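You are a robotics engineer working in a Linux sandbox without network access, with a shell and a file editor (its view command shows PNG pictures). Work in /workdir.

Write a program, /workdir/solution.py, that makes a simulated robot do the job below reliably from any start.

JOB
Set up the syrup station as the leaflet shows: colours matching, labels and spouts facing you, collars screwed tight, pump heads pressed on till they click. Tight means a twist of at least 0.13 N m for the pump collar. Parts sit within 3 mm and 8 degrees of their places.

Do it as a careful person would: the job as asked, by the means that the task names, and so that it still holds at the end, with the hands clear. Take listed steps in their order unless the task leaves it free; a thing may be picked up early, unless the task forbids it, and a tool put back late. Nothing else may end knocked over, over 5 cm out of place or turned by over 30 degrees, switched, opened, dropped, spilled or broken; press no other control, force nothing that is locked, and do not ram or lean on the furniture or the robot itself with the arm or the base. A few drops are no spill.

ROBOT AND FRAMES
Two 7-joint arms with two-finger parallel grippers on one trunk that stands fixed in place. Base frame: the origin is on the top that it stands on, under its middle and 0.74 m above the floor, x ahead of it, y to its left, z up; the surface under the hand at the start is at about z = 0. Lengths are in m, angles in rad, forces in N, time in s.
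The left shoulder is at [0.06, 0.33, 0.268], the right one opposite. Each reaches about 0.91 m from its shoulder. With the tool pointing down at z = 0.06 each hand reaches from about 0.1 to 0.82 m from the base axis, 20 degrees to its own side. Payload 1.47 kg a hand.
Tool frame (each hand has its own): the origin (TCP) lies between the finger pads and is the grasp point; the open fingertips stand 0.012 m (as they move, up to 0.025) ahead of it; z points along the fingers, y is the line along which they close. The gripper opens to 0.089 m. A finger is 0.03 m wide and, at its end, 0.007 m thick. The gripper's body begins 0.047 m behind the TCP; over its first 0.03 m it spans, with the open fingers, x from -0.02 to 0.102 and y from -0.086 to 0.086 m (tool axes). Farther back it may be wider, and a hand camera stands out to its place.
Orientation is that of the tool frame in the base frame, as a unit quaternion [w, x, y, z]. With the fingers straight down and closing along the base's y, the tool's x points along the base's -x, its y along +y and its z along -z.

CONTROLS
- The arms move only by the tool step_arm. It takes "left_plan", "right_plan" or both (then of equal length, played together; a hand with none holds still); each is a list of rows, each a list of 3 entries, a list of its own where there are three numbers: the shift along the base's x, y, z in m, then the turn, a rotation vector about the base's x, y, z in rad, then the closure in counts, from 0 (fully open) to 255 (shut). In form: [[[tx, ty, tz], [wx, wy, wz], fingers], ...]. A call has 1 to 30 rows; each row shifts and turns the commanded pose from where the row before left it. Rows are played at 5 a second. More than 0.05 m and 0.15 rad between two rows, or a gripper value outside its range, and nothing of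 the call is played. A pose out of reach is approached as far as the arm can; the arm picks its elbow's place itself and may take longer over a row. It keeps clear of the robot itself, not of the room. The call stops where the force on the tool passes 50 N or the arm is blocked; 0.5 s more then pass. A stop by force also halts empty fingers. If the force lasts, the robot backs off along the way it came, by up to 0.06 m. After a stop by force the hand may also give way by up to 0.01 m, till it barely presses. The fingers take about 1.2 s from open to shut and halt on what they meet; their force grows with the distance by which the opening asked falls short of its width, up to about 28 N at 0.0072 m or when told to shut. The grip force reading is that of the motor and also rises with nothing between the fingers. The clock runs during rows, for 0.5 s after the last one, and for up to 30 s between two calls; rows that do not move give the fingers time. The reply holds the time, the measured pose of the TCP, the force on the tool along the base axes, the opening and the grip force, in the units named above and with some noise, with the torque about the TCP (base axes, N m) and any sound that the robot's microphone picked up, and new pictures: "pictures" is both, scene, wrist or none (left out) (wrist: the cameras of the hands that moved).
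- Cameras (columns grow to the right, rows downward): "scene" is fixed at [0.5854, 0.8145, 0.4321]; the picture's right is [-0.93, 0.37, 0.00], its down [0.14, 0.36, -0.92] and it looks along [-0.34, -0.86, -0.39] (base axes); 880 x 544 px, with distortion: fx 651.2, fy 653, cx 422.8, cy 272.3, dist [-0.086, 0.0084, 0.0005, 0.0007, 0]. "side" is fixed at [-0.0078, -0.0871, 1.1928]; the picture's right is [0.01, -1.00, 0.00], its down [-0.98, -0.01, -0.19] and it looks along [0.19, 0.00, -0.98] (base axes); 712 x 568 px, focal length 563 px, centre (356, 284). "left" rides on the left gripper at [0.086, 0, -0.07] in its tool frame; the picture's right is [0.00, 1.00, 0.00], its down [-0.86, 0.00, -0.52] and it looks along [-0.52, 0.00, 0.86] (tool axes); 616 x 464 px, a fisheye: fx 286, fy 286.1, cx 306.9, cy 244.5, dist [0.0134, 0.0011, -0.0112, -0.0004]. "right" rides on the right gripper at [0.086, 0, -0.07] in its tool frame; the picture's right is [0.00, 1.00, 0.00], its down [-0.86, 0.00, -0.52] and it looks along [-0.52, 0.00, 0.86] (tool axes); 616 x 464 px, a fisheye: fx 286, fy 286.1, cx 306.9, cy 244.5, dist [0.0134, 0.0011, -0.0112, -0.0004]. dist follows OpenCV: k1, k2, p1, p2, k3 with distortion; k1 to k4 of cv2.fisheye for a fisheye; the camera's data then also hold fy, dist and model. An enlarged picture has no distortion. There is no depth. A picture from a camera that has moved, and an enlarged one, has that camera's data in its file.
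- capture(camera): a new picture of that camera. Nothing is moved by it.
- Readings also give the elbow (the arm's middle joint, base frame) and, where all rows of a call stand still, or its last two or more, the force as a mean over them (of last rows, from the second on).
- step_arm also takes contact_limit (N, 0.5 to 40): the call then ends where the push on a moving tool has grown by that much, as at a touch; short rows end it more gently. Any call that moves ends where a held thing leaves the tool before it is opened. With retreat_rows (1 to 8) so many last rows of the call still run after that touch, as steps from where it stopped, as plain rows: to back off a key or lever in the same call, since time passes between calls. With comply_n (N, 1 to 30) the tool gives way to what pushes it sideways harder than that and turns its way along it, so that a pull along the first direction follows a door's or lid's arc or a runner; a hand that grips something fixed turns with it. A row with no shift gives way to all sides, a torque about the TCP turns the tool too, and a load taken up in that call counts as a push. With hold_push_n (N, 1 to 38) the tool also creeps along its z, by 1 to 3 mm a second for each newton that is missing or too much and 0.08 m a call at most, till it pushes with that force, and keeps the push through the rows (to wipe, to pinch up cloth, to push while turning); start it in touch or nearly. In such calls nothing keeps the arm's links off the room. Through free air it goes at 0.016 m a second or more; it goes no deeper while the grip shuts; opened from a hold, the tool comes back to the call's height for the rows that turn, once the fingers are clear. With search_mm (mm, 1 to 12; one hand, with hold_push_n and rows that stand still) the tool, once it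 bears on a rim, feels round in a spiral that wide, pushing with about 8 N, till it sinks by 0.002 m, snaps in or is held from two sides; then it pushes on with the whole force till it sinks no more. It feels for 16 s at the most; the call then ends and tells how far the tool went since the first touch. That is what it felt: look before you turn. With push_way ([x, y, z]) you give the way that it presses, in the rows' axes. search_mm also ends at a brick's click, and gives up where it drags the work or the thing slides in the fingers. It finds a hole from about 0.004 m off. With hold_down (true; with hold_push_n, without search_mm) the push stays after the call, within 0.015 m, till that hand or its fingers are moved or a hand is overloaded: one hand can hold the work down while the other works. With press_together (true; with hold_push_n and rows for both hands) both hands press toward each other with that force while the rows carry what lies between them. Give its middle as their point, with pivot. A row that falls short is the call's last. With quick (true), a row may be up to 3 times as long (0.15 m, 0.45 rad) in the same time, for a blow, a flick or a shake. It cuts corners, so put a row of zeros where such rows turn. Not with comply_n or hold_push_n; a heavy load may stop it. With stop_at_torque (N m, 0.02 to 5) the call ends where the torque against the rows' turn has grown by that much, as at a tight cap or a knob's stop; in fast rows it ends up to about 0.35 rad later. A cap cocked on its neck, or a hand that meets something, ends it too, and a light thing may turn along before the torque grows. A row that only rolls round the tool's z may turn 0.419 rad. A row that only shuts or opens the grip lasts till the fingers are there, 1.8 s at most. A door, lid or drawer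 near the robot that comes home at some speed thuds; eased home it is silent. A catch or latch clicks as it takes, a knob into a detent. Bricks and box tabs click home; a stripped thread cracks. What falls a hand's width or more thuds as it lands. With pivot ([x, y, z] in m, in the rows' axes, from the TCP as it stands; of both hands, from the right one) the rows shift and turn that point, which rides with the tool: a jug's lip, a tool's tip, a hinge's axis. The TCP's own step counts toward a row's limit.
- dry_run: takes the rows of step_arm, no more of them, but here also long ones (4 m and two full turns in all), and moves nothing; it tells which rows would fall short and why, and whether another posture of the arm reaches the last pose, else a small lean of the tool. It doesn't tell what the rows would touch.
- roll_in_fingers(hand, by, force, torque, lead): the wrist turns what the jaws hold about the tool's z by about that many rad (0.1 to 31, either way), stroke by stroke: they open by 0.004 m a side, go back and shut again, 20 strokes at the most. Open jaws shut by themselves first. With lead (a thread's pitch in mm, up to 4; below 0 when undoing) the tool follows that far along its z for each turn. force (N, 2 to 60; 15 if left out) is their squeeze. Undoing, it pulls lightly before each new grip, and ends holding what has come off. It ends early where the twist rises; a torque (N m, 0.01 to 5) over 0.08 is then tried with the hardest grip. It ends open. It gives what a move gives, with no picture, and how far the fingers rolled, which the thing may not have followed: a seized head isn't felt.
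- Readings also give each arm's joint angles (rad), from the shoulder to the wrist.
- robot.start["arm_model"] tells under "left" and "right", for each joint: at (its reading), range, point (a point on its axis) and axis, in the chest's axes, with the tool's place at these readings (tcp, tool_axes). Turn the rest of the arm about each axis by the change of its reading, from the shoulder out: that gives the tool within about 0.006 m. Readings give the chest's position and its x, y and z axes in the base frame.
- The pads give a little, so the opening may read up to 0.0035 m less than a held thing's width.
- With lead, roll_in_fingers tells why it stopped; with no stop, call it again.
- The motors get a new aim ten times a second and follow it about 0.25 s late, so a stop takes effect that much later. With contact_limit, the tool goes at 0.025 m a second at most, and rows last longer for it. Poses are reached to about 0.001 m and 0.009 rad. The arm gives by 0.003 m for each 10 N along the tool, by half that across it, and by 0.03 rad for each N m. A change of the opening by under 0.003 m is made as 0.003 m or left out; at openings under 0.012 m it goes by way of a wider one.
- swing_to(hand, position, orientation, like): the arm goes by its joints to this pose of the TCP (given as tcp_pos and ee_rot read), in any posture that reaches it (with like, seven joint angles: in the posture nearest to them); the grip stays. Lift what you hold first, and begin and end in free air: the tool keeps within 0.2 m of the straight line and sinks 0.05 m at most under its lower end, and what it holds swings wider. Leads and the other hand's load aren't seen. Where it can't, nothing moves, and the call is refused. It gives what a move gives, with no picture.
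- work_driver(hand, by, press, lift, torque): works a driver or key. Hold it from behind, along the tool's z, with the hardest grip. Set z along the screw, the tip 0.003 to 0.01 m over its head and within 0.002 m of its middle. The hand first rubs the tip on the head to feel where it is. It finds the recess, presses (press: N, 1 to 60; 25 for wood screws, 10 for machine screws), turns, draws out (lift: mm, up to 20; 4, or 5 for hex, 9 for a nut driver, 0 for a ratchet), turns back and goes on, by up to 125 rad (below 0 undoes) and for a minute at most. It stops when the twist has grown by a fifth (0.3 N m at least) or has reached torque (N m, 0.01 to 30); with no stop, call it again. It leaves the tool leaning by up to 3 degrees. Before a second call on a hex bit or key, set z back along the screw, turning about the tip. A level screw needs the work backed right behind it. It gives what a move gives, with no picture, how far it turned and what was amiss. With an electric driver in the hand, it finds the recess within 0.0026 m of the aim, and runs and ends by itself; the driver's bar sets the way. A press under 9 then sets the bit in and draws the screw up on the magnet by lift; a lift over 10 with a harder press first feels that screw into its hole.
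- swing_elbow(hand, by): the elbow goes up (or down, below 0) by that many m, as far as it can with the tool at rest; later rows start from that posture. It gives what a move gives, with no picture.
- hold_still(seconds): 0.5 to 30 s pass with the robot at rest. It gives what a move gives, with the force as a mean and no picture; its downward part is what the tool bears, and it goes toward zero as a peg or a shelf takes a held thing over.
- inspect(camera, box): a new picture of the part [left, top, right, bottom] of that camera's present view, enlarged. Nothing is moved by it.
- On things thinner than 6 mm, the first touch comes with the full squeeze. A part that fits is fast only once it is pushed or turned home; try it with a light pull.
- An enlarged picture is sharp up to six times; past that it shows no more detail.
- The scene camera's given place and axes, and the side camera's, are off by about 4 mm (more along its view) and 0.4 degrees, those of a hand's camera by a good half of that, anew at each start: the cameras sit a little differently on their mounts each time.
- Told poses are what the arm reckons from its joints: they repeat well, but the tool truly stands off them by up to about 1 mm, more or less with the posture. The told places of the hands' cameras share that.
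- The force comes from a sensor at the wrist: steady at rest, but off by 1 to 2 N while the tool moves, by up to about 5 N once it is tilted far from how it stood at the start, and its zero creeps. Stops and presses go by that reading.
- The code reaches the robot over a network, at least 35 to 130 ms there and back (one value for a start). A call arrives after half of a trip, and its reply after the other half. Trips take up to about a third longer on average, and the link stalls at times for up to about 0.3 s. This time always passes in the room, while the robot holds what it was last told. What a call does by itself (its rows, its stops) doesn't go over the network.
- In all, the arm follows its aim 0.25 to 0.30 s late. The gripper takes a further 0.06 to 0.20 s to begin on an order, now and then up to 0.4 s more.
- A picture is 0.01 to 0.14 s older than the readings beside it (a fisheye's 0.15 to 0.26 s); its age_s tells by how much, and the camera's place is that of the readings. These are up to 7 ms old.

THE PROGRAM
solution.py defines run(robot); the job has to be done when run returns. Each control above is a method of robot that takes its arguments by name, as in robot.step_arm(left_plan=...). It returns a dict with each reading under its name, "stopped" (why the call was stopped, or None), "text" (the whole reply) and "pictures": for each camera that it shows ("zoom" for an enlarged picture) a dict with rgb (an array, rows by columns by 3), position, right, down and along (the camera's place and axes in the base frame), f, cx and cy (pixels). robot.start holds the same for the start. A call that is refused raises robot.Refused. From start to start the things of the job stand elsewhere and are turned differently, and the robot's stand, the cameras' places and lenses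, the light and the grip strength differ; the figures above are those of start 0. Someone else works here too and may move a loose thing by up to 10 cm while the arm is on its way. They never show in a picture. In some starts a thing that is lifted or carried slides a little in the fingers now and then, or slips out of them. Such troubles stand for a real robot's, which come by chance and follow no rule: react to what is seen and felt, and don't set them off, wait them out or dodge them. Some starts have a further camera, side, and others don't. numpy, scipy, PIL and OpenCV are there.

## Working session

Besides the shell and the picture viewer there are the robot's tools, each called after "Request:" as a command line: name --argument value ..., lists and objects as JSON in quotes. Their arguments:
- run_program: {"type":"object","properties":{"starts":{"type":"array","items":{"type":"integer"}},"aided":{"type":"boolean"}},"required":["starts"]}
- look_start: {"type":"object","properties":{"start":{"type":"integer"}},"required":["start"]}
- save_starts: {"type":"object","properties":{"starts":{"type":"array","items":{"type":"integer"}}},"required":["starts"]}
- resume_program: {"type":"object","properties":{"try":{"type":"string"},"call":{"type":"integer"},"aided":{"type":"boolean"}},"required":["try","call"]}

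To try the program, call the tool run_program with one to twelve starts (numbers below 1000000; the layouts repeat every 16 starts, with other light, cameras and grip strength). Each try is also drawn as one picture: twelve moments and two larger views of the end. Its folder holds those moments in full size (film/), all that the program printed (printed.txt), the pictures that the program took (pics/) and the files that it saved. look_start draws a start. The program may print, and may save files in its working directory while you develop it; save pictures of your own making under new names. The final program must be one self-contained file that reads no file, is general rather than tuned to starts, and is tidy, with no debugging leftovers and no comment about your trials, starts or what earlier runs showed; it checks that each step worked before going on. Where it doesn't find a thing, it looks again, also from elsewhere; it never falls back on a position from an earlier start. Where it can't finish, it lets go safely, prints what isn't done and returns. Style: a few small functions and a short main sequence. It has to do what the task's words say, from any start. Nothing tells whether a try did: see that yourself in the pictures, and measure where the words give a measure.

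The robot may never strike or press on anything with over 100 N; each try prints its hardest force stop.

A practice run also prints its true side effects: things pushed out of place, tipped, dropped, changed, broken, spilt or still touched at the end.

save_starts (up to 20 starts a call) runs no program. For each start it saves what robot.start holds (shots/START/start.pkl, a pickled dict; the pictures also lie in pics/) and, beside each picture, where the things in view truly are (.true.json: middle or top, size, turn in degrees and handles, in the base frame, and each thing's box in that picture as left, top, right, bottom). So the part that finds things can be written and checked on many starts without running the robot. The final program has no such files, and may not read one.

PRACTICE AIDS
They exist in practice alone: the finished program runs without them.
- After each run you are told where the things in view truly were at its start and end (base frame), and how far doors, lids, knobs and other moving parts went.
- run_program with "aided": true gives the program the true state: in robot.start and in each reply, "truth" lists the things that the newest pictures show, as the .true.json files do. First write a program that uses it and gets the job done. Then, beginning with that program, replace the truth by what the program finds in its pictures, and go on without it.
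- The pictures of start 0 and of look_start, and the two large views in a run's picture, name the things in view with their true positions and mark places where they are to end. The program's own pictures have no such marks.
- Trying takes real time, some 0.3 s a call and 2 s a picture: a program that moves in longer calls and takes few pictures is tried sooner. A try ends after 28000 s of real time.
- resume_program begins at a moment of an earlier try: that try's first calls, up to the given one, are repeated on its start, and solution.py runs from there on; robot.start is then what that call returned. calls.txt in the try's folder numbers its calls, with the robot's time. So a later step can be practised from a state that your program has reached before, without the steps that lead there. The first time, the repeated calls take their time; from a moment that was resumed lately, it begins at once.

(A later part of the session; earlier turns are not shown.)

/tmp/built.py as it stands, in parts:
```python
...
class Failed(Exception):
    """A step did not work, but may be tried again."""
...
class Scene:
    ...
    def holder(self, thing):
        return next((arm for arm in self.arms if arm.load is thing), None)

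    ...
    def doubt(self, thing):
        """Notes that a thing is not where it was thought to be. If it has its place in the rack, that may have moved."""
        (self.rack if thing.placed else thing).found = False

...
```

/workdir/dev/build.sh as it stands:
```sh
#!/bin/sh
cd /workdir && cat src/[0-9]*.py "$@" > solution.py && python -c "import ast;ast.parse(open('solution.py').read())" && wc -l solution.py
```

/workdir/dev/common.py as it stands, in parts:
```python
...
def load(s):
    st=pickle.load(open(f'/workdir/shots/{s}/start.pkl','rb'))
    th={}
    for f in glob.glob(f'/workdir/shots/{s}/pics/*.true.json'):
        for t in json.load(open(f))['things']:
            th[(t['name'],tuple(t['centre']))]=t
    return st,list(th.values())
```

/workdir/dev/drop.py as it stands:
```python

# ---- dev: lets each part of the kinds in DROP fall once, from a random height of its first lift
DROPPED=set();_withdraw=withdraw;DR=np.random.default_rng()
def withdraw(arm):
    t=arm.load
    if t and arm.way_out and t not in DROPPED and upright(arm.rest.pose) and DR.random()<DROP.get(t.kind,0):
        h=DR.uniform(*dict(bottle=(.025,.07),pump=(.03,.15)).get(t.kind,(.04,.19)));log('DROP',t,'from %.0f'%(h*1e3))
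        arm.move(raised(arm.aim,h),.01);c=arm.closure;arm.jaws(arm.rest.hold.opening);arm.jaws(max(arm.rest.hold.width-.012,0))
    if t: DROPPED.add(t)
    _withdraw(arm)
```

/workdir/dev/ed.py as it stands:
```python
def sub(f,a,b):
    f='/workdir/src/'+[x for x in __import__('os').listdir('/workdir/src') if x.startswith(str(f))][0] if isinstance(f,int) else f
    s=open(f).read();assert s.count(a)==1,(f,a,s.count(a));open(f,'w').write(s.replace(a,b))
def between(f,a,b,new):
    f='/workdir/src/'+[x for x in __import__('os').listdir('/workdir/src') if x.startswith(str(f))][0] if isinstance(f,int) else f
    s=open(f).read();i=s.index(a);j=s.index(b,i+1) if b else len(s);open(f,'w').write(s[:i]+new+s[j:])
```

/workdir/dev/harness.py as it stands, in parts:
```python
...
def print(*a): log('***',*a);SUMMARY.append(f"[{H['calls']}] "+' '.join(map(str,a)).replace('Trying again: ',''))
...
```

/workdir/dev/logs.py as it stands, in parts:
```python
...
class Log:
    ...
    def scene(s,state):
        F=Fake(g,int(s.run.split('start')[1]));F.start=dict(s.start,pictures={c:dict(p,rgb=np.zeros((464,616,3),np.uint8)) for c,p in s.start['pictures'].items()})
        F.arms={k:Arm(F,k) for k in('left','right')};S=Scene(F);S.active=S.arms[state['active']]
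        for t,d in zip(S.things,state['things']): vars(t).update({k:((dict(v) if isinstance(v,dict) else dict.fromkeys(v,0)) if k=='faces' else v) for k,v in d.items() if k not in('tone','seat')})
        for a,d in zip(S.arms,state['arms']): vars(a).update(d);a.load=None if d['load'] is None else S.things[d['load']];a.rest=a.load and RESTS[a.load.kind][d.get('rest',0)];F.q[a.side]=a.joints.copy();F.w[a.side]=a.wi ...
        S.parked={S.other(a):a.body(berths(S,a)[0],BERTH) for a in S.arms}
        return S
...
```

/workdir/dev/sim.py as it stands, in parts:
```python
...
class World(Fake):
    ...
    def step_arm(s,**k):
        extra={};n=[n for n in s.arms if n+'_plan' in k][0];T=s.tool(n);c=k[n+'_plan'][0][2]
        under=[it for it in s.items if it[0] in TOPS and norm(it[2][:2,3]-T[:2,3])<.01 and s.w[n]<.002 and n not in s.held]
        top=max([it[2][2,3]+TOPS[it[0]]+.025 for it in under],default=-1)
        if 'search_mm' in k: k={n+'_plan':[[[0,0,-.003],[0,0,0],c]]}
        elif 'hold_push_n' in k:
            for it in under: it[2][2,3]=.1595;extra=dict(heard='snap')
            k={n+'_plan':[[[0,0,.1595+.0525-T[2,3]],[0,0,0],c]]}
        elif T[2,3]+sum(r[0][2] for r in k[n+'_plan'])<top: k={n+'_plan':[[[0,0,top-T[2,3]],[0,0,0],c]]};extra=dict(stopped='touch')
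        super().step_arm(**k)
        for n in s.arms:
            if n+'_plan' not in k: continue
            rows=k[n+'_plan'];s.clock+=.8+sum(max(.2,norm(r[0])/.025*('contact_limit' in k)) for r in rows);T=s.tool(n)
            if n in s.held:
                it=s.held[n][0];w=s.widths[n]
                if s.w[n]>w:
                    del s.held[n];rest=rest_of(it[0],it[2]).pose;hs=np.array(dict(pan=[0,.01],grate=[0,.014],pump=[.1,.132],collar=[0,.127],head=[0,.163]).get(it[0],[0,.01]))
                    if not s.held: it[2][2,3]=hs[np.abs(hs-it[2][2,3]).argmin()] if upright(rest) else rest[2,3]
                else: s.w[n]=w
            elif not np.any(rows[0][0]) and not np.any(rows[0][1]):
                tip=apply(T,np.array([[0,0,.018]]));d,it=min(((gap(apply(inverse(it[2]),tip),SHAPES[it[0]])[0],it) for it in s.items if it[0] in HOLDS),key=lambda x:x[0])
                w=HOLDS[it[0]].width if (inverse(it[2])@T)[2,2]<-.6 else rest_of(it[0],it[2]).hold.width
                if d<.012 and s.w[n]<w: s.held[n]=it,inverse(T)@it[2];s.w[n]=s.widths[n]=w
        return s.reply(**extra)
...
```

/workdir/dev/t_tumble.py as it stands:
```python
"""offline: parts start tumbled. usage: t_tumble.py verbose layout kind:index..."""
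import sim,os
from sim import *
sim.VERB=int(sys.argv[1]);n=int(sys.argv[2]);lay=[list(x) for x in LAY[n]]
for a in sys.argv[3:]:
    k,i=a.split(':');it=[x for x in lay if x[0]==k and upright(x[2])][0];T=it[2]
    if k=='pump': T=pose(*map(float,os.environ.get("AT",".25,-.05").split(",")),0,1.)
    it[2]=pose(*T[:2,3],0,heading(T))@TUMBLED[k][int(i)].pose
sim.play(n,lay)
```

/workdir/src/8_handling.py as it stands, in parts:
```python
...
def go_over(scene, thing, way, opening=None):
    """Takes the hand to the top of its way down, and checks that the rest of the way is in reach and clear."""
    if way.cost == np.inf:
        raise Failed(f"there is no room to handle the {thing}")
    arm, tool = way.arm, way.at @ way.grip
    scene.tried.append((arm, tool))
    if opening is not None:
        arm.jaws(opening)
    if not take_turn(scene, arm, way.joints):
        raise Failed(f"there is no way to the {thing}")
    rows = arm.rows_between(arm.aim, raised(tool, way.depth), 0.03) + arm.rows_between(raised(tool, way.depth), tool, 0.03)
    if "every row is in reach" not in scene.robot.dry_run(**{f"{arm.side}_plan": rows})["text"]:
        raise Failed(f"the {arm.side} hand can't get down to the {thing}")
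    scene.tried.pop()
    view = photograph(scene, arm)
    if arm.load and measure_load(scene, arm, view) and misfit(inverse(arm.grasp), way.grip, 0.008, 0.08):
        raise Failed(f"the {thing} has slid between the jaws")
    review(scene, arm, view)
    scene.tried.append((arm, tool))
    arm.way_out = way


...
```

```bash
. /workdir/dev/env; cd /workdir; (timeout 400 python dev/t_tumble.py 1 3 head:1 head:4 head:0 collar:1 2>&1 | cut -c1-200 | grep -n "head\|collar\|Look\|travel" | head -50);python - <<'E'
import pickle,numpy as np
np.set_printoptions(precision=3,suppress=True)
L=pickle.load(open('/workdir/dev/layouts.pkl','rb'))
for n in (3,6):
  for k,c,T in L[n]: 
    if k in('head','collar','rack','stand'): print(n,k,c,T[:3,3],round(np.degrees(np.arctan2(T[1,0],T[0,0]))))
E
```

```text
2:   Looking again for: red head, green head, collar
21:   collar: r c0.1 p0 sw0.0 sh0 [ 0.43 -0.19]
22:   collar: r c0.0 p0 sw0.0 sh0 [0.35 0.09]
23:   collar: l c0.0 p0 sw0.0 sh0 [0.35 0.09]
24:   collar: r c0.2 p0 sw0.0 sh0 [0.17 0.1 ]
25:   collar: r c0.0 p0 sw0.0 sh0 [0.35 0.  ]
26:   collar: l c0.0 p0 sw0.0 sh0 [0.35 0.  ]
27:   collar: l c0.7 p14 sw0.0 sh0 [0.14 0.01]
28:   collar: r c0.0 p0 sw0.0 sh0 [ 0.35 -0.09]
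29:   collar: l c0.0 p0 sw0.0 sh0 [ 0.35 -0.09]
30:   red head: r c2.4 p40 sw0.0 sh0 [ 0.37 -0.45]
31:   red head: l c0.0 p0 sw0.0 sh0 [0.35 0.09]
32:   red head: r c0.0 p0 sw0.0 sh0 [0.35 0.09]
33:   green head: l c0.1 p0 sw0.0 sh0 [ 0.27 -0.26]
34:   green head: l c0.4 p0 sw0.0 sh0 [ 0.27 -0.26]
35:   green head: l c1.1 p0 sw0.0 sh0 [ 0.27 -0.26]
36:   green head: l c1.9 p0 sw0.0 sh0 [ 0.29 -0.26]
37:   green head: l c2.6 p0 sw0.0 sh0 [ 0.29 -0.26]
38:   !: the green head is not where it was
39:   yellow head: l c0.2 p0 sw0.0 sh0 [0.45 0.06]
40:   yellow head: r c0.2 p0 sw0.0 sh0 [ 0.35 -0.09]
41:   yellow head: l c0.0 p0 sw0.0 sh0 [ 0.35 -0.09]
42:   green head: l c0.1 p0 sw0.0 sh0 [ 0.27 -0.26]
43:   green head: l c0.4 p0 sw0.0 sh0 [ 0.27 -0.26]
44:   green head: l c1.1 p0 sw0.0 sh0 [ 0.27 -0.26]
45:   green head: l c1.9 p0 sw0.0 sh0 [ 0.29 -0.26]
46:   green head: l c2.6 p0 sw0.0 sh0 [ 0.29 -0.26]
47:   !: the green head is not where it was
48:   green head: l c3.2 p0 sw0.0 sh0 [ 0.27 -0.26]
49:   green head: l c3.8 p0 sw0.0 sh0 [ 0.27 -0.26]
50:   green head: r c0.9 p20 sw0.0 sh0 [ 0.29 -0.25]
51:   green head: r c1.7 p20 sw0.0 sh0 [ 0.27 -0.25]
52:   green head: r c2.3 p20 sw0.0 sh0 [ 0.27 -0.25]
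53:   green head: r c3.2 p20 sw0.0 sh0 [ 0.29 -0.25]
54:   green head: r c4.0 p20 sw0.0 sh0 [ 0.29 -0.25]
55:   green head: r c4.8 p20 sw0.0 sh0 [ 0.27 -0.25]
56:   green head: l c3.8 p40 sw0.5 sh0 [ 0.28 -0.25]
57:   green head: r c4.7 p40 sw0.0 sh0 [ 0.26 -0.25]
58:   green head: NONE
59:   !: there is no room to handle the green head
60:   green head: NONE
61:   !: there is no room to handle the green head
62:   green head: NONE
63:   !: there is no room to handle the green head
64:   green head: NONE
65:   !: there is no room to handle the green head
66:   green head: NONE
67:   !: there is no room to handle the green head
68:   green head: NONE
69:   !: there is no room to handle the green head
3 collar None [0.138 0.015 0.   ] 142
3 head red [ 0.381 -0.449  0.   ] 32
3 collar None [ 0.432 -0.187  0.   ] 126
3 head red [ 0.266 -0.257  0.01 ] 12
3 collar None [0.172 0.095 0.   ] 120
3 head red [0.452 0.059 0.   ] -122
3 rack None [0.312 0.    0.   ] 0
3 stand None [ 0.287 -0.286  0.   ] -2
6 collar None [0.152 0.201 0.   ] -36
6 head red [ 0.206 -0.206  0.   ] 18
6 collar None [0.17  0.377 0.   ] 24
6 head red [0.064 0.069 0.   ] -87
6 collar None [ 0.386 -0.026  0.   ] -30
6 head red [0.128 0.08  0.   ] -132
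6 stand None [ 0.258 -0.051  0.   ] 0
6 rack None [0.312 0.248 0.   ] 0
```

```bash
. /workdir/dev/env; cd /workdir; sed -i 's/it\[2\]=pose(\*T\[:2,3\],0,heading(T))/it[2]=pose(*T[:3,3],heading(T))/' dev/t_tumble.py; sed -i 's/if not s.held: it\[2\]\[2,3\]=hs\[np.abs(hs-it\[2\]\[2,3\]).argmin()\] if upright(rest) else rest\[2,3\]/if not s.held: it[2][2,3]=hs[np.abs(hs-it[2][2,3]).argmin()] if upright(rest) else rest[2,3]/' dev/sim.py; (timeout 280 python dev/t_tumble.py 0 3 head:1 head:4 head:0 collar:1 2>&1 | cut -c1-600; AT=.45,0.02 timeout 280 python dev/t_tumble.py 1 6 head:2 head:3 pump:0 2>&1 | grep  "head\|pump\|!\|cpu" | cut -c1-200)
```

```text
3 cpu 48 calls 1262 sim 1582 | Looking again for: red head, green head, collar | The syrup station is set up.
6 cpu 71 calls 1339 sim 1582
   Looking again for: red head, green head
   pump: l c0.3 p0 sw0.0 sh0 [0.32 0.02]
   !: the pump is not where it was
   Looking again for: pump
   pump: r c0.5 p0 sw0.0 sh0 [ 0.32 -0.05]
   pump: r c0.3 p0 sw0.0 sh5 [0.35 0.25]
   pump: r c0.0 p0 sw0.0 sh0 [ 0.32 -0.13]
   pump: r c0.0 p0 sw0.0 sh0 [0.35 0.16]
   pump: r c0.6 p0 sw0.0 sh0 [0.45 0.02]
   pump: l c0.3 p0 sw0.0 sh0 [0.35 0.34]
   red head: l c6.5 p0 sw0.0 sh0 [ 0.21 -0.21]
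   red head: l c1.4 p0 sw0.0 sh0 [ 0.42 -0.02]
   red head: r c1.2 p14 sw0.0 sh0 [ 0.42 -0.02]
   red head: l c0.0 p0 sw0.0 sh0 [0.35 0.34]
   red head: l c0.4 p0 sw0.0 sh0 [0.35 0.34]
   green head: r c2.9 p14 sw0.0 sh5 [0.06 0.07]
   green head: l c0.5 p0 sw-0.5 sh0 [0.35 0.25]
   green head: l c0.2 p0 sw0.0 sh0 [0.35 0.25]
   yellow head: r c0.4 p0 sw0.0 sh0 [0.13 0.08]
   yellow head: r c0.1 p0 sw0.0 sh0 [0.35 0.16]
   yellow head: l c0.0 p0 sw0.0 sh0 [0.35 0.16]
```

```bash
. /workdir/dev/env; cd /workdir; python - <<'E'
from ed import *
sub(8,'''    if way.cost == np.inf:
        raise Failed(f"there is no room to handle the {thing}")
''','''    if way.cost == np.inf:
        scene.tried.clear()
        if not scene.holder(thing):
            scene.doubt(thing)
        raise Failed(f"there is no room to handle the {thing}")
''')
E
rm -rf bak/src_034pre; cp -r src bak/src_034; printf 'DROP=dict(pan=.25,grate=.25,bottle=.12,pump=.2,collar=.4,head=.7);LIMIT=4200\n' > /tmp/exp.py; dev/build.sh dev/harness.py dev/drop.py /tmp/exp.py; du -sh runs; df -h /workdir | tail -1
```

```text
1856 solution.py
5.5G	runs
/dev/vda        252G  7.1G   75G   9% /
```

Request:
run_program --starts '[49,50,51,53,54,58,61,63]' --aided true

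```text
start 49: the program ran to its end; ended at 1510 s after 889 calls; force stops 2, the hardest at 50 N; side effects: none; picture: runs/034_start49/film.png
truly, at the start (base frame, m): drip pan middle [0.519, 0.464, 0.008], turned -135.0 degrees; drip grate middle [0.35, 0.494, 0.01], turned -160.0 degrees; small grenadine bottle middle [0.53, 0.357, 0.061], turned 24.0 degrees; syrup pump middle [0.295, -0.023, 0.076], turned -133.0 degrees; small mint bottle middle [0.662, 0.24, 0.061], turned 69.0 degrees; syrup pump middle [0.244, -0.078, 0.076], turned -133.0 degrees; small lemon bottle middle [0.718, 0.367, 0.061], turned -122.0 degrees; syrup pump middle [0.192, -0.133, 0.076], turned -133.0 degrees; pump collar middle [0.209, 0.241, 0.009], turned -12.0 degrees; pump head middle [0.064, -0.138, 0.014], turned -60.0 degrees; pump collar middle [0.556, 0.142, 0.009], turned -148.0 degrees; pump head middle [0.133, -0.022, 0.024], turned -31.0 degrees; pump collar middle [0.063, 0.176, 0.009], turned 99.0 degrees; pump head middle [-0.02, 0.203, 0.014], turned -96.0 degrees; leaflet middle [0.574, -0.058, 0.133], turned -132.0 degrees; syrup rack middle [0.397, 0.168, 0.021], turned -135.0 degrees
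truly, at the end (base frame, m): drip pan middle [0.365, 0.198, 0.018], turned -135.0 degrees; drip grate middle [0.364, 0.199, 0.024], turned -135.0 degrees; small grenadine bottle middle [0.483, 0.206, 0.071], turned -135.0 degrees; syrup pump middle [0.483, 0.206, 0.107], turned -104.0 degrees; small mint bottle middle [0.422, 0.143, 0.071], turned -134.0 degrees; syrup pump middle [0.422, 0.143, 0.107], turned -74.0 degrees; small lemon bottle middle [0.36, 0.08, 0.071], turned -135.0 degrees; syrup pump middle [0.36, 0.08, 0.107], turned 105.0 degrees; pump collar middle [0.483, 0.206, 0.129], turned -45.0 degrees; pump head middle [0.467, 0.221, 0.173], turned -133.0 degrees; pump collar middle [0.36, 0.08, 0.129], turned 57.0 degrees; pump head middle [0.406, 0.158, 0.173], turned -134.0 degrees; pump collar middle [0.422, 0.143, 0.129], turned -13.0 degrees; pump head middle [0.344, 0.096, 0.173], turned -135.0 degrees
[141] The grate has slipped out of the jaws. | [593] The collar has slipped out of the jaws. | [888] The syrup station is set up.

start 50: the program ran to its end; ended at 3751 s after 1492 calls; force stops 0; side effects: none; picture: runs/034_start50/film.png
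truly, at the start (base frame, m): drip pan middle [0.226, 0.255, 0.008], turned -177.0 degrees; drip grate middle [0.186, 0.043, 0.01], turned -101.0 degrees; small grenadine bottle middle [0.355, 0.112, 0.061], turned -78.0 degrees; syrup pump middle [0.222, -0.459, 0.076], turned -87.0 degrees; small mint bottle middle [0.051, -0.183, 0.061], turned 174.0 degrees; syrup pump middle [0.226, -0.534, 0.076], turned -87.0 degrees; small lemon bottle middle [0.482, 0.066, 0.061], turned -15.0 degrees; syrup pump middle [0.23, -0.609, 0.076], turned -87.0 degrees; pump collar middle [0.142, -0.282, 0.009], turned -95.0 degrees; pump head middle [0.301, -0.615, 0.014], turned 9.0 degrees; pump collar middle [0.436, -0.443, 0.009], turned -11.0 degrees; pump head middle [0.089, -0.493, 0.024], turned 8.0 degrees; pump collar middle [0.19, -0.13, 0.009], turned 55.0 degrees; pump head middle [0.332, -0.463, 0.014], turned -170.0 degrees; leaflet middle [0.593, -0.209, 0.133], turned -92.0 degrees; syrup rack middle [0.312, -0.25, 0.021], turned -90.0 degrees
truly, at the end (base frame, m): drip pan middle [0.269, -0.247, 0.018], turned 90.0 degrees; drip grate middle [0.268, -0.248, 0.024], turned -90.0 degrees; small grenadine bottle middle [0.348, -0.161, 0.071], turned -88.0 degrees; syrup pump middle [0.347, -0.161, 0.107], turned -24.0 degrees; small mint bottle middle [0.347, -0.25, 0.071], turned -90.0 degrees; syrup pump middle [0.347, -0.25, 0.107], turned 0.0 degrees; small lemon bottle middle [0.347, -0.337, 0.071], turned -89.0 degrees; syrup pump middle [0.347, -0.338, 0.107], turned -29.0 degrees; pump collar middle [0.347, -0.337, 0.129], turned 63.0 degrees; pump head middle [0.325, -0.161, 0.179], turned -90.0 degrees; pump collar middle [0.347, -0.25, 0.129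], turned 2.0 degrees; pump head middle [0.324, -0.25, 0.173], turned -90.0 degrees; pump collar middle [0.348, -0.161, 0.129], turned -28.0 degrees; pump head middle [0.195, 0.105, 0.01], turned -138.0 degrees
[99] the pan has slid between the jaws | [237] The green bottle has slipped out of the jaws. | [471] the collar is not where it was | [588] The collar has slipped out of the jaws. | [644] no longer in its place: collar | [804] The red head has slipped out of the jaws. | [827] The green head has slipped out of the jaws. | [850] The yellow head has slipped out of the jaws. | [895] the hands can't meet to turn the red head over | [1287] there is no way to the yellow head | [1287] Stopped: the yellow head won't go into its place | [1303] Not done: red head, yellow head

start 51: the program ran to its end; ended at 3650 s after 1294 calls; force stops 0; side effects: none; picture: runs/034_start51/film.png
truly, at the start (base frame, m): drip pan middle [0.193, 0.282, 0.008], turned -91.0 degrees; drip grate middle [0.3, 0.341, 0.01], turned -100.0 degrees; small grenadine bottle middle [0.416, 0.273, 0.061], turned 19.0 degrees; syrup pump middle [0.356, -0.214, 0.076], turned -92.0 degrees; small mint bottle middle [0.039, 0.106, 0.061], turned -15.0 degrees; syrup pump middle [0.353, -0.289, 0.076], turned -92.0 degrees; small lemon bottle middle [0.548, 0.407, 0.061], turned 117.0 degrees; syrup pump middle [0.35, -0.364, 0.076], turned -92.0 degrees; pump collar middle [0.138, 0.016, 0.009], turned 52.0 degrees; pump head middle [0.362, -0.461, 0.014], turned -58.0 degrees; pump collar middle [0.432, -0.187, 0.009], turned 36.0 degrees; pump head middle [0.244, -0.262, 0.024], turned -78.0 degrees; pump collar middle [0.172, 0.095, 0.009], turned 30.0 degrees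; pump head middle [0.464, 0.078, 0.014], turned 148.0 degrees; pump stand middle [0.288, -0.286, 0.05], turned -92.0 degrees; syrup rack middle [0.312, 0.0, 0.021], turned -90.0 degrees
truly, at the end (base frame, m): drip pan middle [0.269, 0.001, 0.018], turned 90.0 degrees; drip grate middle [0.268, 0.001, 0.024], turned 90.0 degrees; small grenadine bottle middle [0.347, 0.088, 0.071], turned -88.0 degrees; syrup pump middle [0.346, 0.087, 0.107], turned -59.0 degrees; small mint bottle middle [0.347, -0.001, 0.071], turned -89.0 degrees; syrup pump middle [0.347, 0.0, 0.107], turned -30.0 degrees; small lemon bottle middle [0.347, -0.089, 0.071], turned -89.0 degrees; syrup pump middle [0.348, -0.088, 0.107], turned -53.0 degrees; pump collar middle [0.347, -0.001, 0.129], turned 38.0 degrees; pump head middle [0.378, -0.497, 0.009], turned -10.0 degrees; pump collar middle [0.347, -0.089, 0.129], turned -5.0 degrees; pump head middle [0.421, 0.045, 0.014], turned 38.0 degrees; pump collar middle [0.347, 0.088, 0.129], turned -15.0 degrees; pump head middle [0.521, 0.085, 0.01], turned -61.0 degrees
[646] The collar has slipped out of the jaws. | [738] The red head has slipped out of the jaws. | [766] The green head has slipped out of the jaws. | [789] The yellow head has slipped out of the jaws. | [807] no longer in its place: stand | [1063] there is no way to the green head | [1063] Stopped: the green head won't go into its place | [1078] Not done: red head, green head, yellow head

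start 53: the program ran to its end; ended at 2753 s after 1114 calls; force stops 0; side effects: none; picture: runs/034_start53/film.png
truly, at the start (base frame, m): drip pan middle [0.426, 0.574, 0.008], turned 42.0 degrees; drip grate middle [0.752, 0.375, 0.01], turned -137.0 degrees; small grenadine bottle middle [0.538, 0.347, 0.061], turned -157.0 degrees; syrup pump middle [0.269, -0.108, 0.076], turned -150.0 degrees; small mint bottle middle [0.342, 0.312, 0.061], turned -37.0 degrees; syrup pump middle [0.204, -0.146, 0.076], turned -150.0 degrees; small lemon bottle middle [0.556, 0.47, 0.061], turned 97.0 degrees; syrup pump middle [0.139, -0.183, 0.076], turned -150.0 degrees; pump collar middle [0.605, 0.232, 0.009], turned -45.0 degrees; pump head middle [0.204, -0.05, 0.024], turned -133.0 degrees; pump collar middle [0.235, 0.362, 0.009], turned -71.0 degrees; pump head middle [-0.048, 0.113, 0.014], turned -86.0 degrees; pump collar middle [0.1, 0.226, 0.009], turned 17.0 degrees; pump head middle [0.564, 0.146, 0.014], turned -52.0 degrees; leaflet middle [0.572, -0.066, 0.133], turned -142.0 degrees; syrup rack middle [0.397, 0.168, 0.021], turned -135.0 degrees
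truly, at the end (base frame, m): drip pan middle [0.368, 0.2, 0.018], turned -135.0 degrees; drip grate middle [0.368, 0.201, 0.024], turned -135.0 degrees; small grenadine bottle middle [0.484, 0.206, 0.071], turned -134.0 degrees; syrup pump middle [0.484, 0.205, 0.107], turned -106.0 degrees; small mint bottle middle [0.422, 0.144, 0.071], turned -135.0 degrees; syrup pump middle [0.422, 0.144, 0.107], turned -105.0 degrees; small lemon bottle middle [0.36, 0.082, 0.071], turned -135.0 degrees; syrup pump middle [0.36, 0.082, 0.107], turned 134.0 degrees; pump collar middle [0.422, 0.144, 0.129], turned -77.0 degrees; pump head middle [0.189, -0.112, 0.019], turned -33.0 degrees; pump collar middle [0.484, 0.206, 0.129], turned -122.0 degrees; pump head middle [0.406, 0.16, 0.173], turned -134.0 degrees; pump collar middle [0.36, 0.082, 0.129], turned 136.0 degrees; pump head middle [0.345, 0.098, 0.173], turned -135.0 degrees
[145] The grate has slipped out of the jaws. | [241] The red bottle has slipped out of the jaws. | [563] The collar has slipped out of the jaws. | [710] The red head has slipped out of the jaws. | [827] the yellow head does not sit right | [1111] there is no room to handle the red head | [1111] Stopped: the red head won't go into its place | [1114] Not done: red head

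start 54: the program ran to its end; ended at 1915 s after 1102 calls; force stops 0; side effects: none; picture: runs/034_start54/film.png
truly, at the start (base frame, m): drip pan middle [0.099, 0.547, 0.008], turned -163.0 degrees; drip grate middle [0.281, 0.561, 0.01], turned -87.0 degrees; small grenadine bottle middle [0.41, 0.466, 0.061], turned 68.0 degrees; syrup pump middle [0.323, 0.024, 0.076], turned -90.0 degrees; small mint bottle middle [0.298, 0.764, 0.061], turned 75.0 degrees; syrup pump middle [0.324, -0.051, 0.076], turned -90.0 degrees; small lemon bottle middle [0.399, 0.681, 0.061], turned -85.0 degrees; syrup pump middle [0.324, -0.126, 0.076], turned -90.0 degrees; pump collar middle [0.152, 0.201, 0.009], turned -126.0 degrees; pump head middle [0.185, -0.213, 0.014], turned -72.0 degrees; pump collar middle [0.17, 0.377, 0.009], turned -66.0 degrees; pump head middle [0.063, 0.091, 0.014], turned -177.0 degrees; pump collar middle [0.386, -0.026, 0.009], turned -120.0 degrees; pump head middle [0.143, 0.097, 0.014], turned 138.0 degrees; leaflet middle [0.585, 0.138, 0.133], turned -79.0 degrees; pump stand middle [0.258, -0.051, 0.05], turned -90.0 degrees
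truly, at the end (base frame, m): drip pan middle [0.268, 0.251, 0.018], turned 90.0 degrees; drip grate middle [0.267, 0.252, 0.024], turned 90.0 degrees; small grenadine bottle middle [0.347, 0.337, 0.071], turned -89.0 degrees; syrup pump middle [0.346, 0.337, 0.107], turned -27.0 degrees; small mint bottle middle [0.347, 0.249, 0.071], turned -89.0 degrees; syrup pump middle [0.346, 0.249, 0.107], turned -85.0 degrees; small lemon bottle middle [0.347, 0.161, 0.071], turned -88.0 degrees; syrup pump middle [0.347, 0.162, 0.107], turned -61.0 degrees; pump collar middle [0.347, 0.249, 0.129], turned -137.0 degrees; pump head middle [0.324, 0.337, 0.173], turned -90.0 degrees; pump collar middle [0.347, 0.337, 0.129], turned -59.0 degrees; pump head middle [0.324, 0.25, 0.173], turned -90.0 degrees; pump collar middle [0.347, 0.161, 0.129], turned -69.0 degrees; pump head middle [0.324, 0.161, 0.173], turned -89.0 degrees
[268] The green bottle has slipped out of the jaws. | [426] The pump has slipped out of the jaws. | [564] The collar has slipped out of the jaws. | [654] the hands can't meet to turn the collar over | [795] The red head has slipped out of the jaws. | [901] The yellow head has slipped out of the jaws. | [1096] The syrup station is set up.

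start 58: the program ran to its end; ended at 4231 s after 1908 calls; force stops 0; side effects: none; picture: runs/034_start58/film.png
truly, at the start (base frame, m): drip pan middle [0.081, 0.518, 0.008], turned -96.0 degrees; drip grate middle [0.211, 0.444, 0.01], turned -80.0 degrees; small grenadine bottle middle [0.343, 0.369, 0.061], turned -71.0 degrees; syrup pump middle [0.276, -0.075, 0.076], turned -82.0 degrees; small mint bottle middle [0.444, 0.494, 0.061], turned -5.0 degrees; syrup pump middle [0.287, -0.149, 0.076], turned -82.0 degrees; small lemon bottle middle [0.465, 0.296, 0.061], turned -75.0 degrees; syrup pump middle [0.297, -0.223, 0.076], turned -82.0 degrees; pump collar middle [0.16, 0.222, 0.009], turned -96.0 degrees; pump head middle [0.144, 0.052, 0.014], turned 92.0 degrees; pump collar middle [0.096, 0.225, 0.009], turned 68.0 degrees; pump head middle [0.148, -0.24, 0.024], turned -18.0 degrees; pump collar middle [0.129, 0.123, 0.009], turned 71.0 degrees; pump head middle [0.435, -0.087, 0.014], turned -138.0 degrees; syrup rack middle [0.312, 0.15, 0.021], turned -90.0 degrees; leaflet middle [0.62, 0.162, 0.133], turned -91.0 degrees
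truly, at the end (base frame, m): drip pan middle [0.269, 0.152, 0.018], turned 90.0 degrees; drip grate middle [0.27, 0.152, 0.024], turned 90.0 degrees; small grenadine bottle middle [0.348, 0.238, 0.071], turned -88.0 degrees; syrup pump middle [0.349, 0.238, 0.107], turned -55.0 degrees; small mint bottle middle [0.347, 0.15, 0.071], turned -89.0 degrees; syrup pump middle [0.347, 0.149, 0.107], turned -59.0 degrees; small lemon bottle middle [0.347, 0.062, 0.071], turned -89.0 degrees; syrup pump middle [0.347, 0.062, 0.107], turned -60.0 degrees; pump collar middle [0.347, 0.062, 0.129], turned -141.0 degrees; pump head middle [-0.062, 0.049, 0.014], turned 83.0 degrees; pump collar middle [0.347, 0.15, 0.129], turned 0.0 degrees; pump head middle [0.324, 0.149, 0.173], turned -91.0 degrees; pump collar middle [0.348, 0.238, 0.129], turned -22.0 degrees; pump head middle [0.324, 0.062, 0.173], turned -91.0 degrees; pump stand middle [0.222, -0.158, 0.05], turned -82.0 degrees
[494] The collar has slipped out of the jaws. | [513] the collar is not where it was | [707] the hands can't meet to turn the collar over | [795] The red head has slipped out of the jaws. | [825] The green head has slipped out of the jaws. | [849] The yellow head has slipped out of the jaws. | [1549] Looking again for: red head | [1302] the red head is not where it was | [1152] the hands can't meet to turn the green head over | [1806] there is no room to handle the red head | [1852] the left hand can't get down to the red head

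start 61: the program ran to its end; ended at 1336 s after 885 calls; force stops 0; side effects: syrup collar0 on the floor; picture: runs/034_start61/film.png
truly, at the start (base frame, m): drip pan middle [0.2, 0.566, 0.008], turned -88.0 degrees; drip grate middle [0.277, 0.57, 0.01], turned -90.0 degrees; small grenadine bottle middle [0.353, 0.476, 0.061], turned -86.0 degrees; syrup pump middle [0.335, 0.031, 0.076], turned -98.0 degrees; small mint bottle middle [0.446, 0.394, 0.061], turned 180.0 degrees; syrup pump middle [0.325, -0.043, 0.076], turned -98.0 degrees; small lemon bottle middle [0.479, 0.605, 0.061], turned 24.0 degrees; syrup pump middle [0.314, -0.118, 0.076], turned -98.0 degrees; pump collar middle [0.093, 0.418, 0.009], turned -151.0 degrees; pump head middle [0.292, -0.245, 0.014], turned -91.0 degrees; pump collar middle [0.183, 0.167, 0.009], turned 18.0 degrees; pump head middle [0.082, 0.244, 0.014], turned -103.0 degrees; pump collar middle [0.076, 0.069, 0.009], turned -23.0 degrees; pump head middle [0.039, 0.139, 0.014], turned -89.0 degrees; pump stand middle [0.26, -0.034, 0.05], turned -98.0 degrees; syrup rack middle [0.312, 0.25, 0.021], turned -90.0 degrees
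truly, at the end (base frame, m): 
[544] The collar has slipped out of the jaws. | [883] Looking again for: collar | [883] Stopped: not found: collar | [885] Not done: collar, collar, red head, green head, yellow head

start 63: the program ran to its end; ended at 1312 s after 687 calls; force stops 0; side effects: none; picture: runs/034_start63/film.png
truly, at the start (base frame, m): drip pan middle [0.198, 0.482, 0.008], turned -90.0 degrees; drip grate middle [0.278, 0.477, 0.01], turned -86.0 degrees; small grenadine bottle middle [0.471, 0.295, 0.061], turned -8.0 degrees; syrup pump middle [0.323, -0.065, 0.076], turned -90.0 degrees; small mint bottle middle [0.093, 0.189, 0.061], turned -69.0 degrees; syrup pump middle [0.323, -0.14, 0.076], turned -90.0 degrees; small lemon bottle middle [0.379, 0.444, 0.061], turned -158.0 degrees; syrup pump middle [0.323, -0.215, 0.076], turned -90.0 degrees; pump collar middle [0.169, 0.135, 0.009], turned 157.0 degrees; pump head middle [0.32, -0.345, 0.014], turned -24.0 degrees; pump collar middle [0.089, 0.45, 0.009], turned -93.0 degrees; pump head middle [0.104, -0.185, 0.014], turned 51.0 degrees; pump collar middle [0.46, -0.093, 0.009], turned -137.0 degrees; pump head middle [0.226, -0.218, 0.024], turned -87.0 degrees; pump stand middle [0.258, -0.14, 0.05], turned -90.0 degrees; leaflet middle [0.634, 0.208, 0.133], turned -89.0 degrees
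truly, at the end (base frame, m): drip pan middle [0.271, 0.151, 0.018], turned -90.0 degrees; drip grate middle [0.272, 0.151, 0.024], turned 90.0 degrees; small grenadine bottle middle [0.471, 0.295, 0.061], turned -8.0 degrees; syrup pump middle [0.323, -0.065, 0.076], turned -90.0 degrees; small mint bottle middle [0.093, 0.189, 0.061], turned -69.0 degrees; syrup pump middle [0.323, -0.14, 0.076], turned -90.0 degrees; small lemon bottle middle [0.379, 0.444, 0.061], turned -158.0 degrees; syrup pump middle [0.323, -0.215, 0.076], turned -90.0 degrees; pump collar middle [0.169, 0.135, 0.009], turned 157.0 degrees; pump head middle [0.32, -0.345, 0.014], turned -24.0 degrees; pump collar middle [0.089, 0.45, 0.009], turned -93.0 degrees; pump head middle [0.104, -0.185, 0.014], turned 51.0 degrees; pump collar middle [0.46, -0.093, 0.009], turned -137.0 degrees; pump head middle [0.226, -0.218, 0.024], turned -87.0 degrees
[658] the grate is not where it was | [195] the grate has slid between the jaws | [604] the grate does not lie flat | [578] no longer in its place: grate | [646] the jaws missed the grate | [624] the left hand was stopped on its way down | [684] Stopped: the grate won't go into its place | [687] Not done: red bottle, green bottle, yellow bottle, pump, pump, pump, collar, collar, collar, red head, green head, yellow head
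```

```bash
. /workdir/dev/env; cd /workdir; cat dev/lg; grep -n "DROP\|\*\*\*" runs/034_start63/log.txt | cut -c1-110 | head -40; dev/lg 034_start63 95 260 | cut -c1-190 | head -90
```

```text
#!/bin/sh
# usage: lg RUN FROM TO [width]
grep -v read_label /workdir/runs/$1/log.txt | awk -F'[[ ]' -v a=$2 -v b=$3 '$2>=a && $2<=b' | sed -e 's/ cpu [0-9.]*$//' -e 's/heard: None//' -e 's/array//g' -e 's/step_arm stopped: stopped//' -e 's/  */ /g' | cut -c1-${4:-170}
62:[159 244s] *** Trying again: the grate is not where it was
66:[170 261s] *** Trying again: the grate is not where it was
75:[195 300s] *** Trying again: the grate has slid between the jaws
97:[241 406s] *** Trying again: the grate does not lie flat
102:[252 424s] *** Trying again: the grate is not where it was
117:[286 511s] *** Trying again: the grate does not lie flat
122:[304 544s] *** Trying again: the grate is not where it was
144:[356 633s] *** Trying again: no longer in its place: grate
152:[373 659s] *** Trying again: the grate is not where it was
167:[407 746s] *** Trying again: the grate does not lie flat
171:[415 756s] *** Trying again: no longer in its place: grate
190:[448 841s] *** Trying again: the grate does not lie flat
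195:[462 864s] *** Trying again: no longer in its place: grate
203:[479 889s] *** Trying again: the grate is not where it was
208:[496 923s] *** Trying again: the grate is not where it was
230:[547 1037s] *** Trying again: the grate does not lie flat
234:[564 1065s] *** Trying again: the jaws missed the grate
239:[578 1088s] *** Trying again: no longer in its place: grate
254:[604 1161s] *** Trying again: the grate does not lie flat
261:[624 1197s] *** Trying again: the left hand was stopped on its way down
266:[646 1238s] *** Trying again: the jaws missed the grate
271:[658 1258s] *** Trying again: the grate is not where it was
278:[684 1304s] *** Stopped: the grate won't go into its place
279:[687 1312s] *** Not done: red bottle, green bottle, yellow bottle, pump, pump, pump, collar, collar, colla
[98 139s] reach locate l pan ok 0.70 at [197.8 481.9 0. ] moved [-0.4 -1.6 0. ] err [-0.2 -0.1 0. ] 0.1deg 
[102 144s] grip -> width 2.8
[104 148s] ==== advance pan 7 cpu 40 rss 209
[104 148s] go_over pan l c1.5 pitch0 sw0.0 sh0 at [243.1 195.8 45.9]
[109 152s] load pan 0.74 0.80 0.93 0.88 0.87 0.07 0.46 0.74 shift [ 0.6 -0.5 3.9] turn [ 0. 1.6 -0.1] width 2.8 err [-0.9 -0.1 -3.7] -0.2deg !!
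[113 162s] load pan 0.96 0.88 shift [-0.2 0.9 -4.3] turn [-0. -1.5 0.2] width 2.8 err [-0.3 -0.3 3.4] -0.4deg tilt 2 !!
[113 162s] line_up locate l rack ok 0.84 at [312.4 150. 0. ] moved [ 0.9 -0.6 0. ] err [ 0.4 -0. 0. ] -0.2deg 
[116 164s] load pan 0.91 1.00 0.91 shift [ 0.3 -0.6 -1. ] turn [0. 0. 0.] width 2.8 err [-0.1 -0.3 2.5] -0.2deg tilt 1
[116 164s] line_up locate l rack ok 0.85 at [312.2 150.1 0. ] moved [-0.2 0.1 0. ] err [0.2 0.1 0. ] -0.2deg 
[120 172s] in row 12 (left hand): touch [([ 0. , 0.5, -0.5])] 
[120 172s] slide_in -> tool-target [-0.4 -3.6 2.9] force [ 0. 0.5 -0.5]
[123 176s] ==== advance pan 7 cpu 41 rss 209
[123 176s] go_over pan r c0.0 pitch0 sw0.0 sh0 at [268.2 150.2 52. ]
[138 206s] reach locate r rack ok 0.79 at [312.3 149. 0. ] moved [ 0. -1.1 0. ] err [ 0.3 -1. 0. ] 0.3deg 
[142 214s] in row 17 (right hand): touch [([0.4, 0.4, 0.1])] 
[142 214s] proud -> pan -0.7 force [0.4 0.4 0.1]
[144 218s] ==== advance grate 6 cpu 42 rss 209
[144 218s] go_over grate l c2.0 pitch0 sw0.0 sh0 at [272.6 553.2 31.8]
[149 229s] SWING off by 0.23
[159 244s] reach locate l grate ok 0.87 at [279.1 462. 0. ] moved [ 0.6 -16.4 0. ] err [ 1.1 -15. 0. ] 0.3deg !!
[159 244s] *** Trying again: the grate is not where it was
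[161 248s] ==== advance grate 6 cpu 42 rss 209
[161 248s] go_over grate l c2.8 pitch0 sw0.0 sh0 at [277.8 479.9 31.8]
[170 261s] reach locate l grate ok 0.83 at [278. 476.8 0. ] moved [-1.1 14.8 0. ] err [-0. -0.2 0. ] 0.2deg 
[170 261s] *** Trying again: the grate is not where it was
[172 264s] ==== advance grate 6 cpu 43 rss 209
[172 264s] go_over grate l c3.4 pitch0 sw0.0 sh0 at [272.8 546.6 31.8]
[182 281s] reach locate l grate ok 0.84 at [277.9 478.2 0. ] moved [-0.1 1.4 0. ] err [-0.1 1.2 0. ] 0.2deg 
[186 287s] grip -> width 44.0
[188 290s] ==== advance grate 6 cpu 44 rss 209
[190 291s] load grate 0.56 0.81 0.51 0.56 0.57 0.49 0.16 0.56 shift [12.1 0.1 -0.5] turn [0. 0.2 0. ] width 44.0 err [ 0.2 -10.2 0.3] 0.1deg !!
[190 291s] go_over grate l c0.4 pitch0 sw0.0 sh0 at [268.6 66.8 56.1]
[195 300s] load grate 0.86 0.89 0.88 0.91 0.88 0.72 shift [-11.6 -0.1 -0.2] turn [-0. -0.1 0.1] width 44.0 err [-0.1 -1.3 0.7] 0.1deg 
[195 300s] *** Trying again: the grate has slid between the jaws
[195 300s] ==== advance grate 6 cpu 45 rss 209
[197 301s] load grate 0.91 0.91 0.92 shift [-0.2 0. -0.1] turn [ 0. 0. -0.] width 44.0 err [-0.1 -1.5 0.8] 0.1deg 
[197 301s] go_over grate l c0.5 pitch0 sw0.0 sh0 at [268.6 78.5 55.8]
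[201 303s] load grate 0.88 0.87 0.87 0.86 shift [ 0.1 0.1 -0. ] turn [-0. -0. -0.] width 44.0 err [-0.1 -1.1 0.2] 0.1deg 
[205 312s] load grate 0.64 0.88 0.67 0.59 0.86 0.60 0.18 0.65 shift [ 6.2 -0.1 -0.1] turn [ 0. -0. -0.] width 44.0 err [-0. 5.2 0.6] 0.1deg !!
[205 312s] line_up locate l rack ok 0.92 at [312.4 149.8 0. ] moved [0.2 0.8 0. ] err [ 0.4 -0.2 0. ] 0.0deg 
[208 315s] load grate 0.43 0.87 0.67 0.62 0.71 0.60 0.22 0.87 shift [0.3 0.2 0.1] turn [-0. -0. 0.] width 44.0 err [-0.4 5. 1.1] 0.1deg !!
[208 315s] line_up locate l rack ok 0.93 at [312.4 150.1 0. ] moved [-0. 0.3 0. ] err [0.4 0.1 0. ] -0.0deg 
[213 326s] slide_in -> tool-target [0.5 2.5 2.6] force [ 0.3 0.2 -0.3]
[216 330s] ==== advance grate 6 cpu 46 rss 209
[216 330s] go_over grate r c0.0 pitch0 sw0.0 sh0 at [268.4 150.1 72. ]
[221 340s] SWING off by 0.24
[231 358s] reach locate r rack ok 0.81 at [312.1 149.6 0. ] moved [-0.3 -0.5 0. ] err [ 0.1 -0.4 0. ] 0.2deg 
[235 365s] in row 12 (right hand): touch [([ 0.5, -0.1, 0.5])] 
[235 365s] proud -> grate 5.5 force [ 0.5 -0.1 0.5]
[236 382s] PUSH 6 3 [([269.6, 148.2, 64.4])] ["right joints allow a turn about the tool's z of: [3.491, -3.84]", 'the right tool went since the first touch: [0.0012, -0.0
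[238 385s] in row 6 (right hand): touch [([0.3, 0. , 0.2])] 
[238 385s] proud -> grate 5.5 force [0.3 0. 0.2]
[239 402s] PUSH 6 5 [([265.3, 146.6, 64.5])] ["right joints allow a turn about the tool's z of: [3.491, -3.84]", 'the right tool went since the first touch: [-0.0048, -0.
[241 406s] in row 6 (right hand): touch [([0.3, 0.8, 0.6])] 
[241 406s] proud -> grate 5.7 force [0.3 0.8 0.6]
[241 406s] *** Trying again: the grate does not lie flat
[243 409s] ==== advance grate 6 cpu 47 rss 209
[243 409s] go_over grate r c2.0 pitch0 sw0.0 sh0 at [268.2 131.5 56.3]
[249 416s] review locate r grate ok 0.56 at [267.3 134.4 24.5] moved [ -0.8 -15.1 0. ] err [ 0.3 -5.6 10.5] -0.1deg tilt 3 !!
[252 424s] reach locate r grate NO 0.48 at [262. 136.3 0. ] moved [ -5.3 1.9 -24.5] err [ -5. -3.7 -14. ] -0.8deg tilt 3 !!
[252 424s] *** Trying again: the grate is not where it was
[254 427s] ==== advance grate 6 cpu 48 rss 209
[257 428s] look_for locate r grate NO 0.54 at [266.4 140.7 14. ] moved [-1.4 -5.1 0. ] err [-0.6 0.7 -0. ] -0.0deg tilt 3
[258 434s] choose_view -> right [260.3 -59.8 360.1] yaw 45
```

```bash
. /workdir/dev/env; cd /workdir; cat dev/logs.py; cat dev/t_load.py
```

```text
"""offline access to what the harness logged"""
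import sys,os,hashlib;sys.path.insert(0,'/workdir/dev')
from fake import *
from viz import mosaic,bright,plane,cv2
g=module();globals().update({k:v for k,v in g.items() if not k.startswith('__')})
np.set_printoptions(precision=1,suppress=True,linewidth=200)
KIND={'syrup rack':'rack','pump stand':'stand','leaflet':'leaflet','drip pan':'pan','drip grate':'grate','syrup pump':'pump','pump collar':'collar','pump head':'head'}
def true_pose(t):
    k=KIND.get(t['name'],'bottle');T=pose(*t['centre'][:2],t['foot_top_z'][0],np.radians(t['yaw']+90))
    if k=='head': T=T@pose(0.0225)
    if k=='pump': T=T@pose(z=0.088)
    return k,T
def nearest(truth,kind,T):
    c=[(norm(U[:3,3]-T[:3,3]),U,t) for t in truth for k,U in [true_pose(t)] if k==kind]
    return min(c,key=lambda x:x[0]) if c else (9,None,None)
def solids_of(ss): return [Solid(*s) for s in ss]
def load_log(run):
    f=open(f'/workdir/runs/{run}/log.pkl','rb');D=pickle.load(f)
    while True:
        try: d=pickle.load(f)
        except Exception: return D
        D['fits']+=d['fits'];D['events']+=d['events'];D['states'].update(d['states'])
class Log:
    def __init__(s,run):
        s.run=run;s.dir=f'/workdir/runs/{run}';s.__dict__.update(load_log(run))
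        try: s.index=pickle.load(open(s.dir+'/index.pkl','rb'))
        except Exception:
            s.index={hashlib.md5(np.ascontiguousarray(cv2.imread(f)[:,:,::-1]).tobytes()).hexdigest():f for f in glob.glob(s.dir+'/pics/*.png')}
            pickle.dump(s.index,open(s.dir+'/index.pkl','wb'))
    def view(s,d):
        return View(dict(d['pic'],rgb=cv2.imread(s.index[d['key']])[:,:,::-1].copy()),d['camera'],solids_of(d['blinds']),d['mount'])
    def case(s,f):
        th=Thing(f['kind'],colour=f['colour']);th.placed=f['placed'];th.pose=f['result'][0]
        return [s.view(v) for v in f['views']],th,solids_of(f['others'])
    def scene(s,state):
        F=Fake(g,int(s.run.split('start')[1]));F.start=dict(s.start,pictures={c:dict(p,rgb=np.zeros((464,616,3),np.uint8)) for c,p in s.start['pictures'].items()})
        F.arms={k:Arm(F,k) for k in('left','right')};S=Scene(F);S.active=S.arms[state['active']]
        for t,d in zip(S.things,state['things']): vars(t).update({k:((dict(v) if isinstance(v,dict) else dict.fromkeys(v,0)) if k=='faces' else v) for k,v in d.items() if k not in('tone','seat')})
        for a,d in zip(S.arms,state['arms']): vars(a).update(d);a.load=None if d['load'] is None else S.things[d['load']];a.rest=a.load and RESTS[a.load.kind][d.get('rest',0)];F.q[a.side]=a.joints.copy();F.w[a.side]=a.width
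        S.parked={S.other(a):a.body(berths(S,a)[0],BERTH) for a in S.arms}
        return S
def logs(*pats): return [Log(f.split('/')[-2]) for p in pats for f in sorted(glob.glob(f'/workdir/runs/{p}*/log.pkl'))]
def show(im): cv2.imwrite('/workdir/dev/t.png',im)
def overlay(v,th,T,others=(),gamma=.8,r=14,text=''):
    im=bright(v.picture,gamma).copy();P,u,N,o=outline(v,th.kind,T,others)[:4]
    if len(u):
        near=max(1.,.0007*v.picture['f']/norm(T[:3,3]-v.eye));off,cl=nearest_edges(edge_strength(v,th.tone,u,N,o,np.ceil(1.4*near+1)))
        for a,b,c in zip(u,off,cl):
            ok=c>.5 and abs(b)<near;cv2.circle(im,tuple(int(x) for x in (a-.5)*16),r,(255,255,0) if ok else (255,0,255),-1,cv2.LINE_AA,4)
    return im
def crop(im,v,th,T,size=310,text='',k=.6):
    u=np.clip(v.project(apply(T,skin_of(th.kind))),0,v.size);c=(u.min(0)+u.max(0))/2;h=(u.max(0)-u.min(0)).max()*k
    im=cv2.warpAffine(im,np.array([[size/2/h,0,-(c[0]-h)*size/2/h],[0,size/2/h,-(c[1]-h)*size/2/h]]),(size,size),flags=cv2.INTER_AREA)
    cv2.putText(im,text,(2,12),0,.42,(0,255,255),1);return im
import json
LAY=pickle.load(open('/workdir/dev/layouts.pkl','rb'))
def raw_view(run,name,err=np.zeros(6)):
    """a View from pics/ alone"""
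    f=f'/workdir/runs/{run}/pics/{name}';p=json.load(open(f+'.json'));p['rgb']=cv2.imread(f+'.png')[:,:,::-1].copy()
    cam=camera_pose(p);M=np.eye(4);M[:3]=np.array([[0,1,0],[-.86,0,-.52],[-.52,0,.86],[.086,0,-.07]]).T;tool=cam@inverse(M)
    return View(p,cam@nudge(np.array(err)/1e3),MAST+COLUMNS+[s.moved(tool) for s in [x.grown(1.5) for x in hand_solids(OPEN)[:7]]+[PALM]])
def wide_names(run): return sorted((f.split('/')[-1][:-4] for f in glob.glob(f'/workdir/runs/{run}/pics/*.png') if 'left' in f or 'right' in f),key=lambda n:int(n.split('_')[0]))
"""replay measure_load on logged cases. usage: t_load.py kinds npics logs..."""
import sys;sys.path.insert(0,'/workdir/dev')
from logs import *
def cases(kinds,pats):
    for L in logs(*pats):
        seen=set()
        for f in L.fits:
            if f['kind'] in kinds and 'measure_load' in f['who'][:3] and f['call'] not in seen:
                seen.add(f['call']);ev=[e for e in L.events if e['call']<=f['call']][-1]
                yield L,f,ev
def replay(L,f,ev):
    S=L.scene(ev['state']);arm=[a for a in S.arms if a.load and a.load.kind==f['kind']][0];v=L.view(f['views'][0])
    g['enlarge']=lambda *a:v;shares=[];F=fit
    def fit2(*a,**k):
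        r=F(*a,**k);shares.append(r[1]);return r
    g['fit']=fit2;G=arm.grasp.copy()
    if arm.first_grasp is None: arm.first_grasp=G
    try: g['measure_load'](S,arm,v);ok=True
    except g['Failed']: ok=False
    g['fit']=F
    return S,arm,v,G,shares,ok
if __name__=='__main__':
    out=[]
    for L,f,ev in cases(sys.argv[1].split(','),sys.argv[3:]):
        S,arm,v,G,shares,ok=replay(L,f,ev);th=arm.load;d,T,t=nearest(f['truth'],th.kind,th.pose)
        name=f"{L.run.replace('_start','/')}:{f['call']}"
        print(name,th,'' if ok else 'FAIL',' '.join('%.2f'%s for s in shares),'shift',(arm.grasp-G)[:3,3]*1e3,'turn',np.degrees(Rotation.from_matrix(arm.grasp[:3,:3]@G[:3,:3].T).as_rotvec()),*(('err',(th.pose-T)[:3,3]*1e3,'tilt',t['tilt']) if d<.05 else ()))
        out.append(crop(overlay(v,th,th.pose,S.cover(th),.6),v,th,th.pose,int(__import__('os').environ.get('SZ',380)),name))
    n=int(sys.argv[2])
    if n: show(mosaic(out[::max(1,len(out)//n)][:n],min(n,4)))
```

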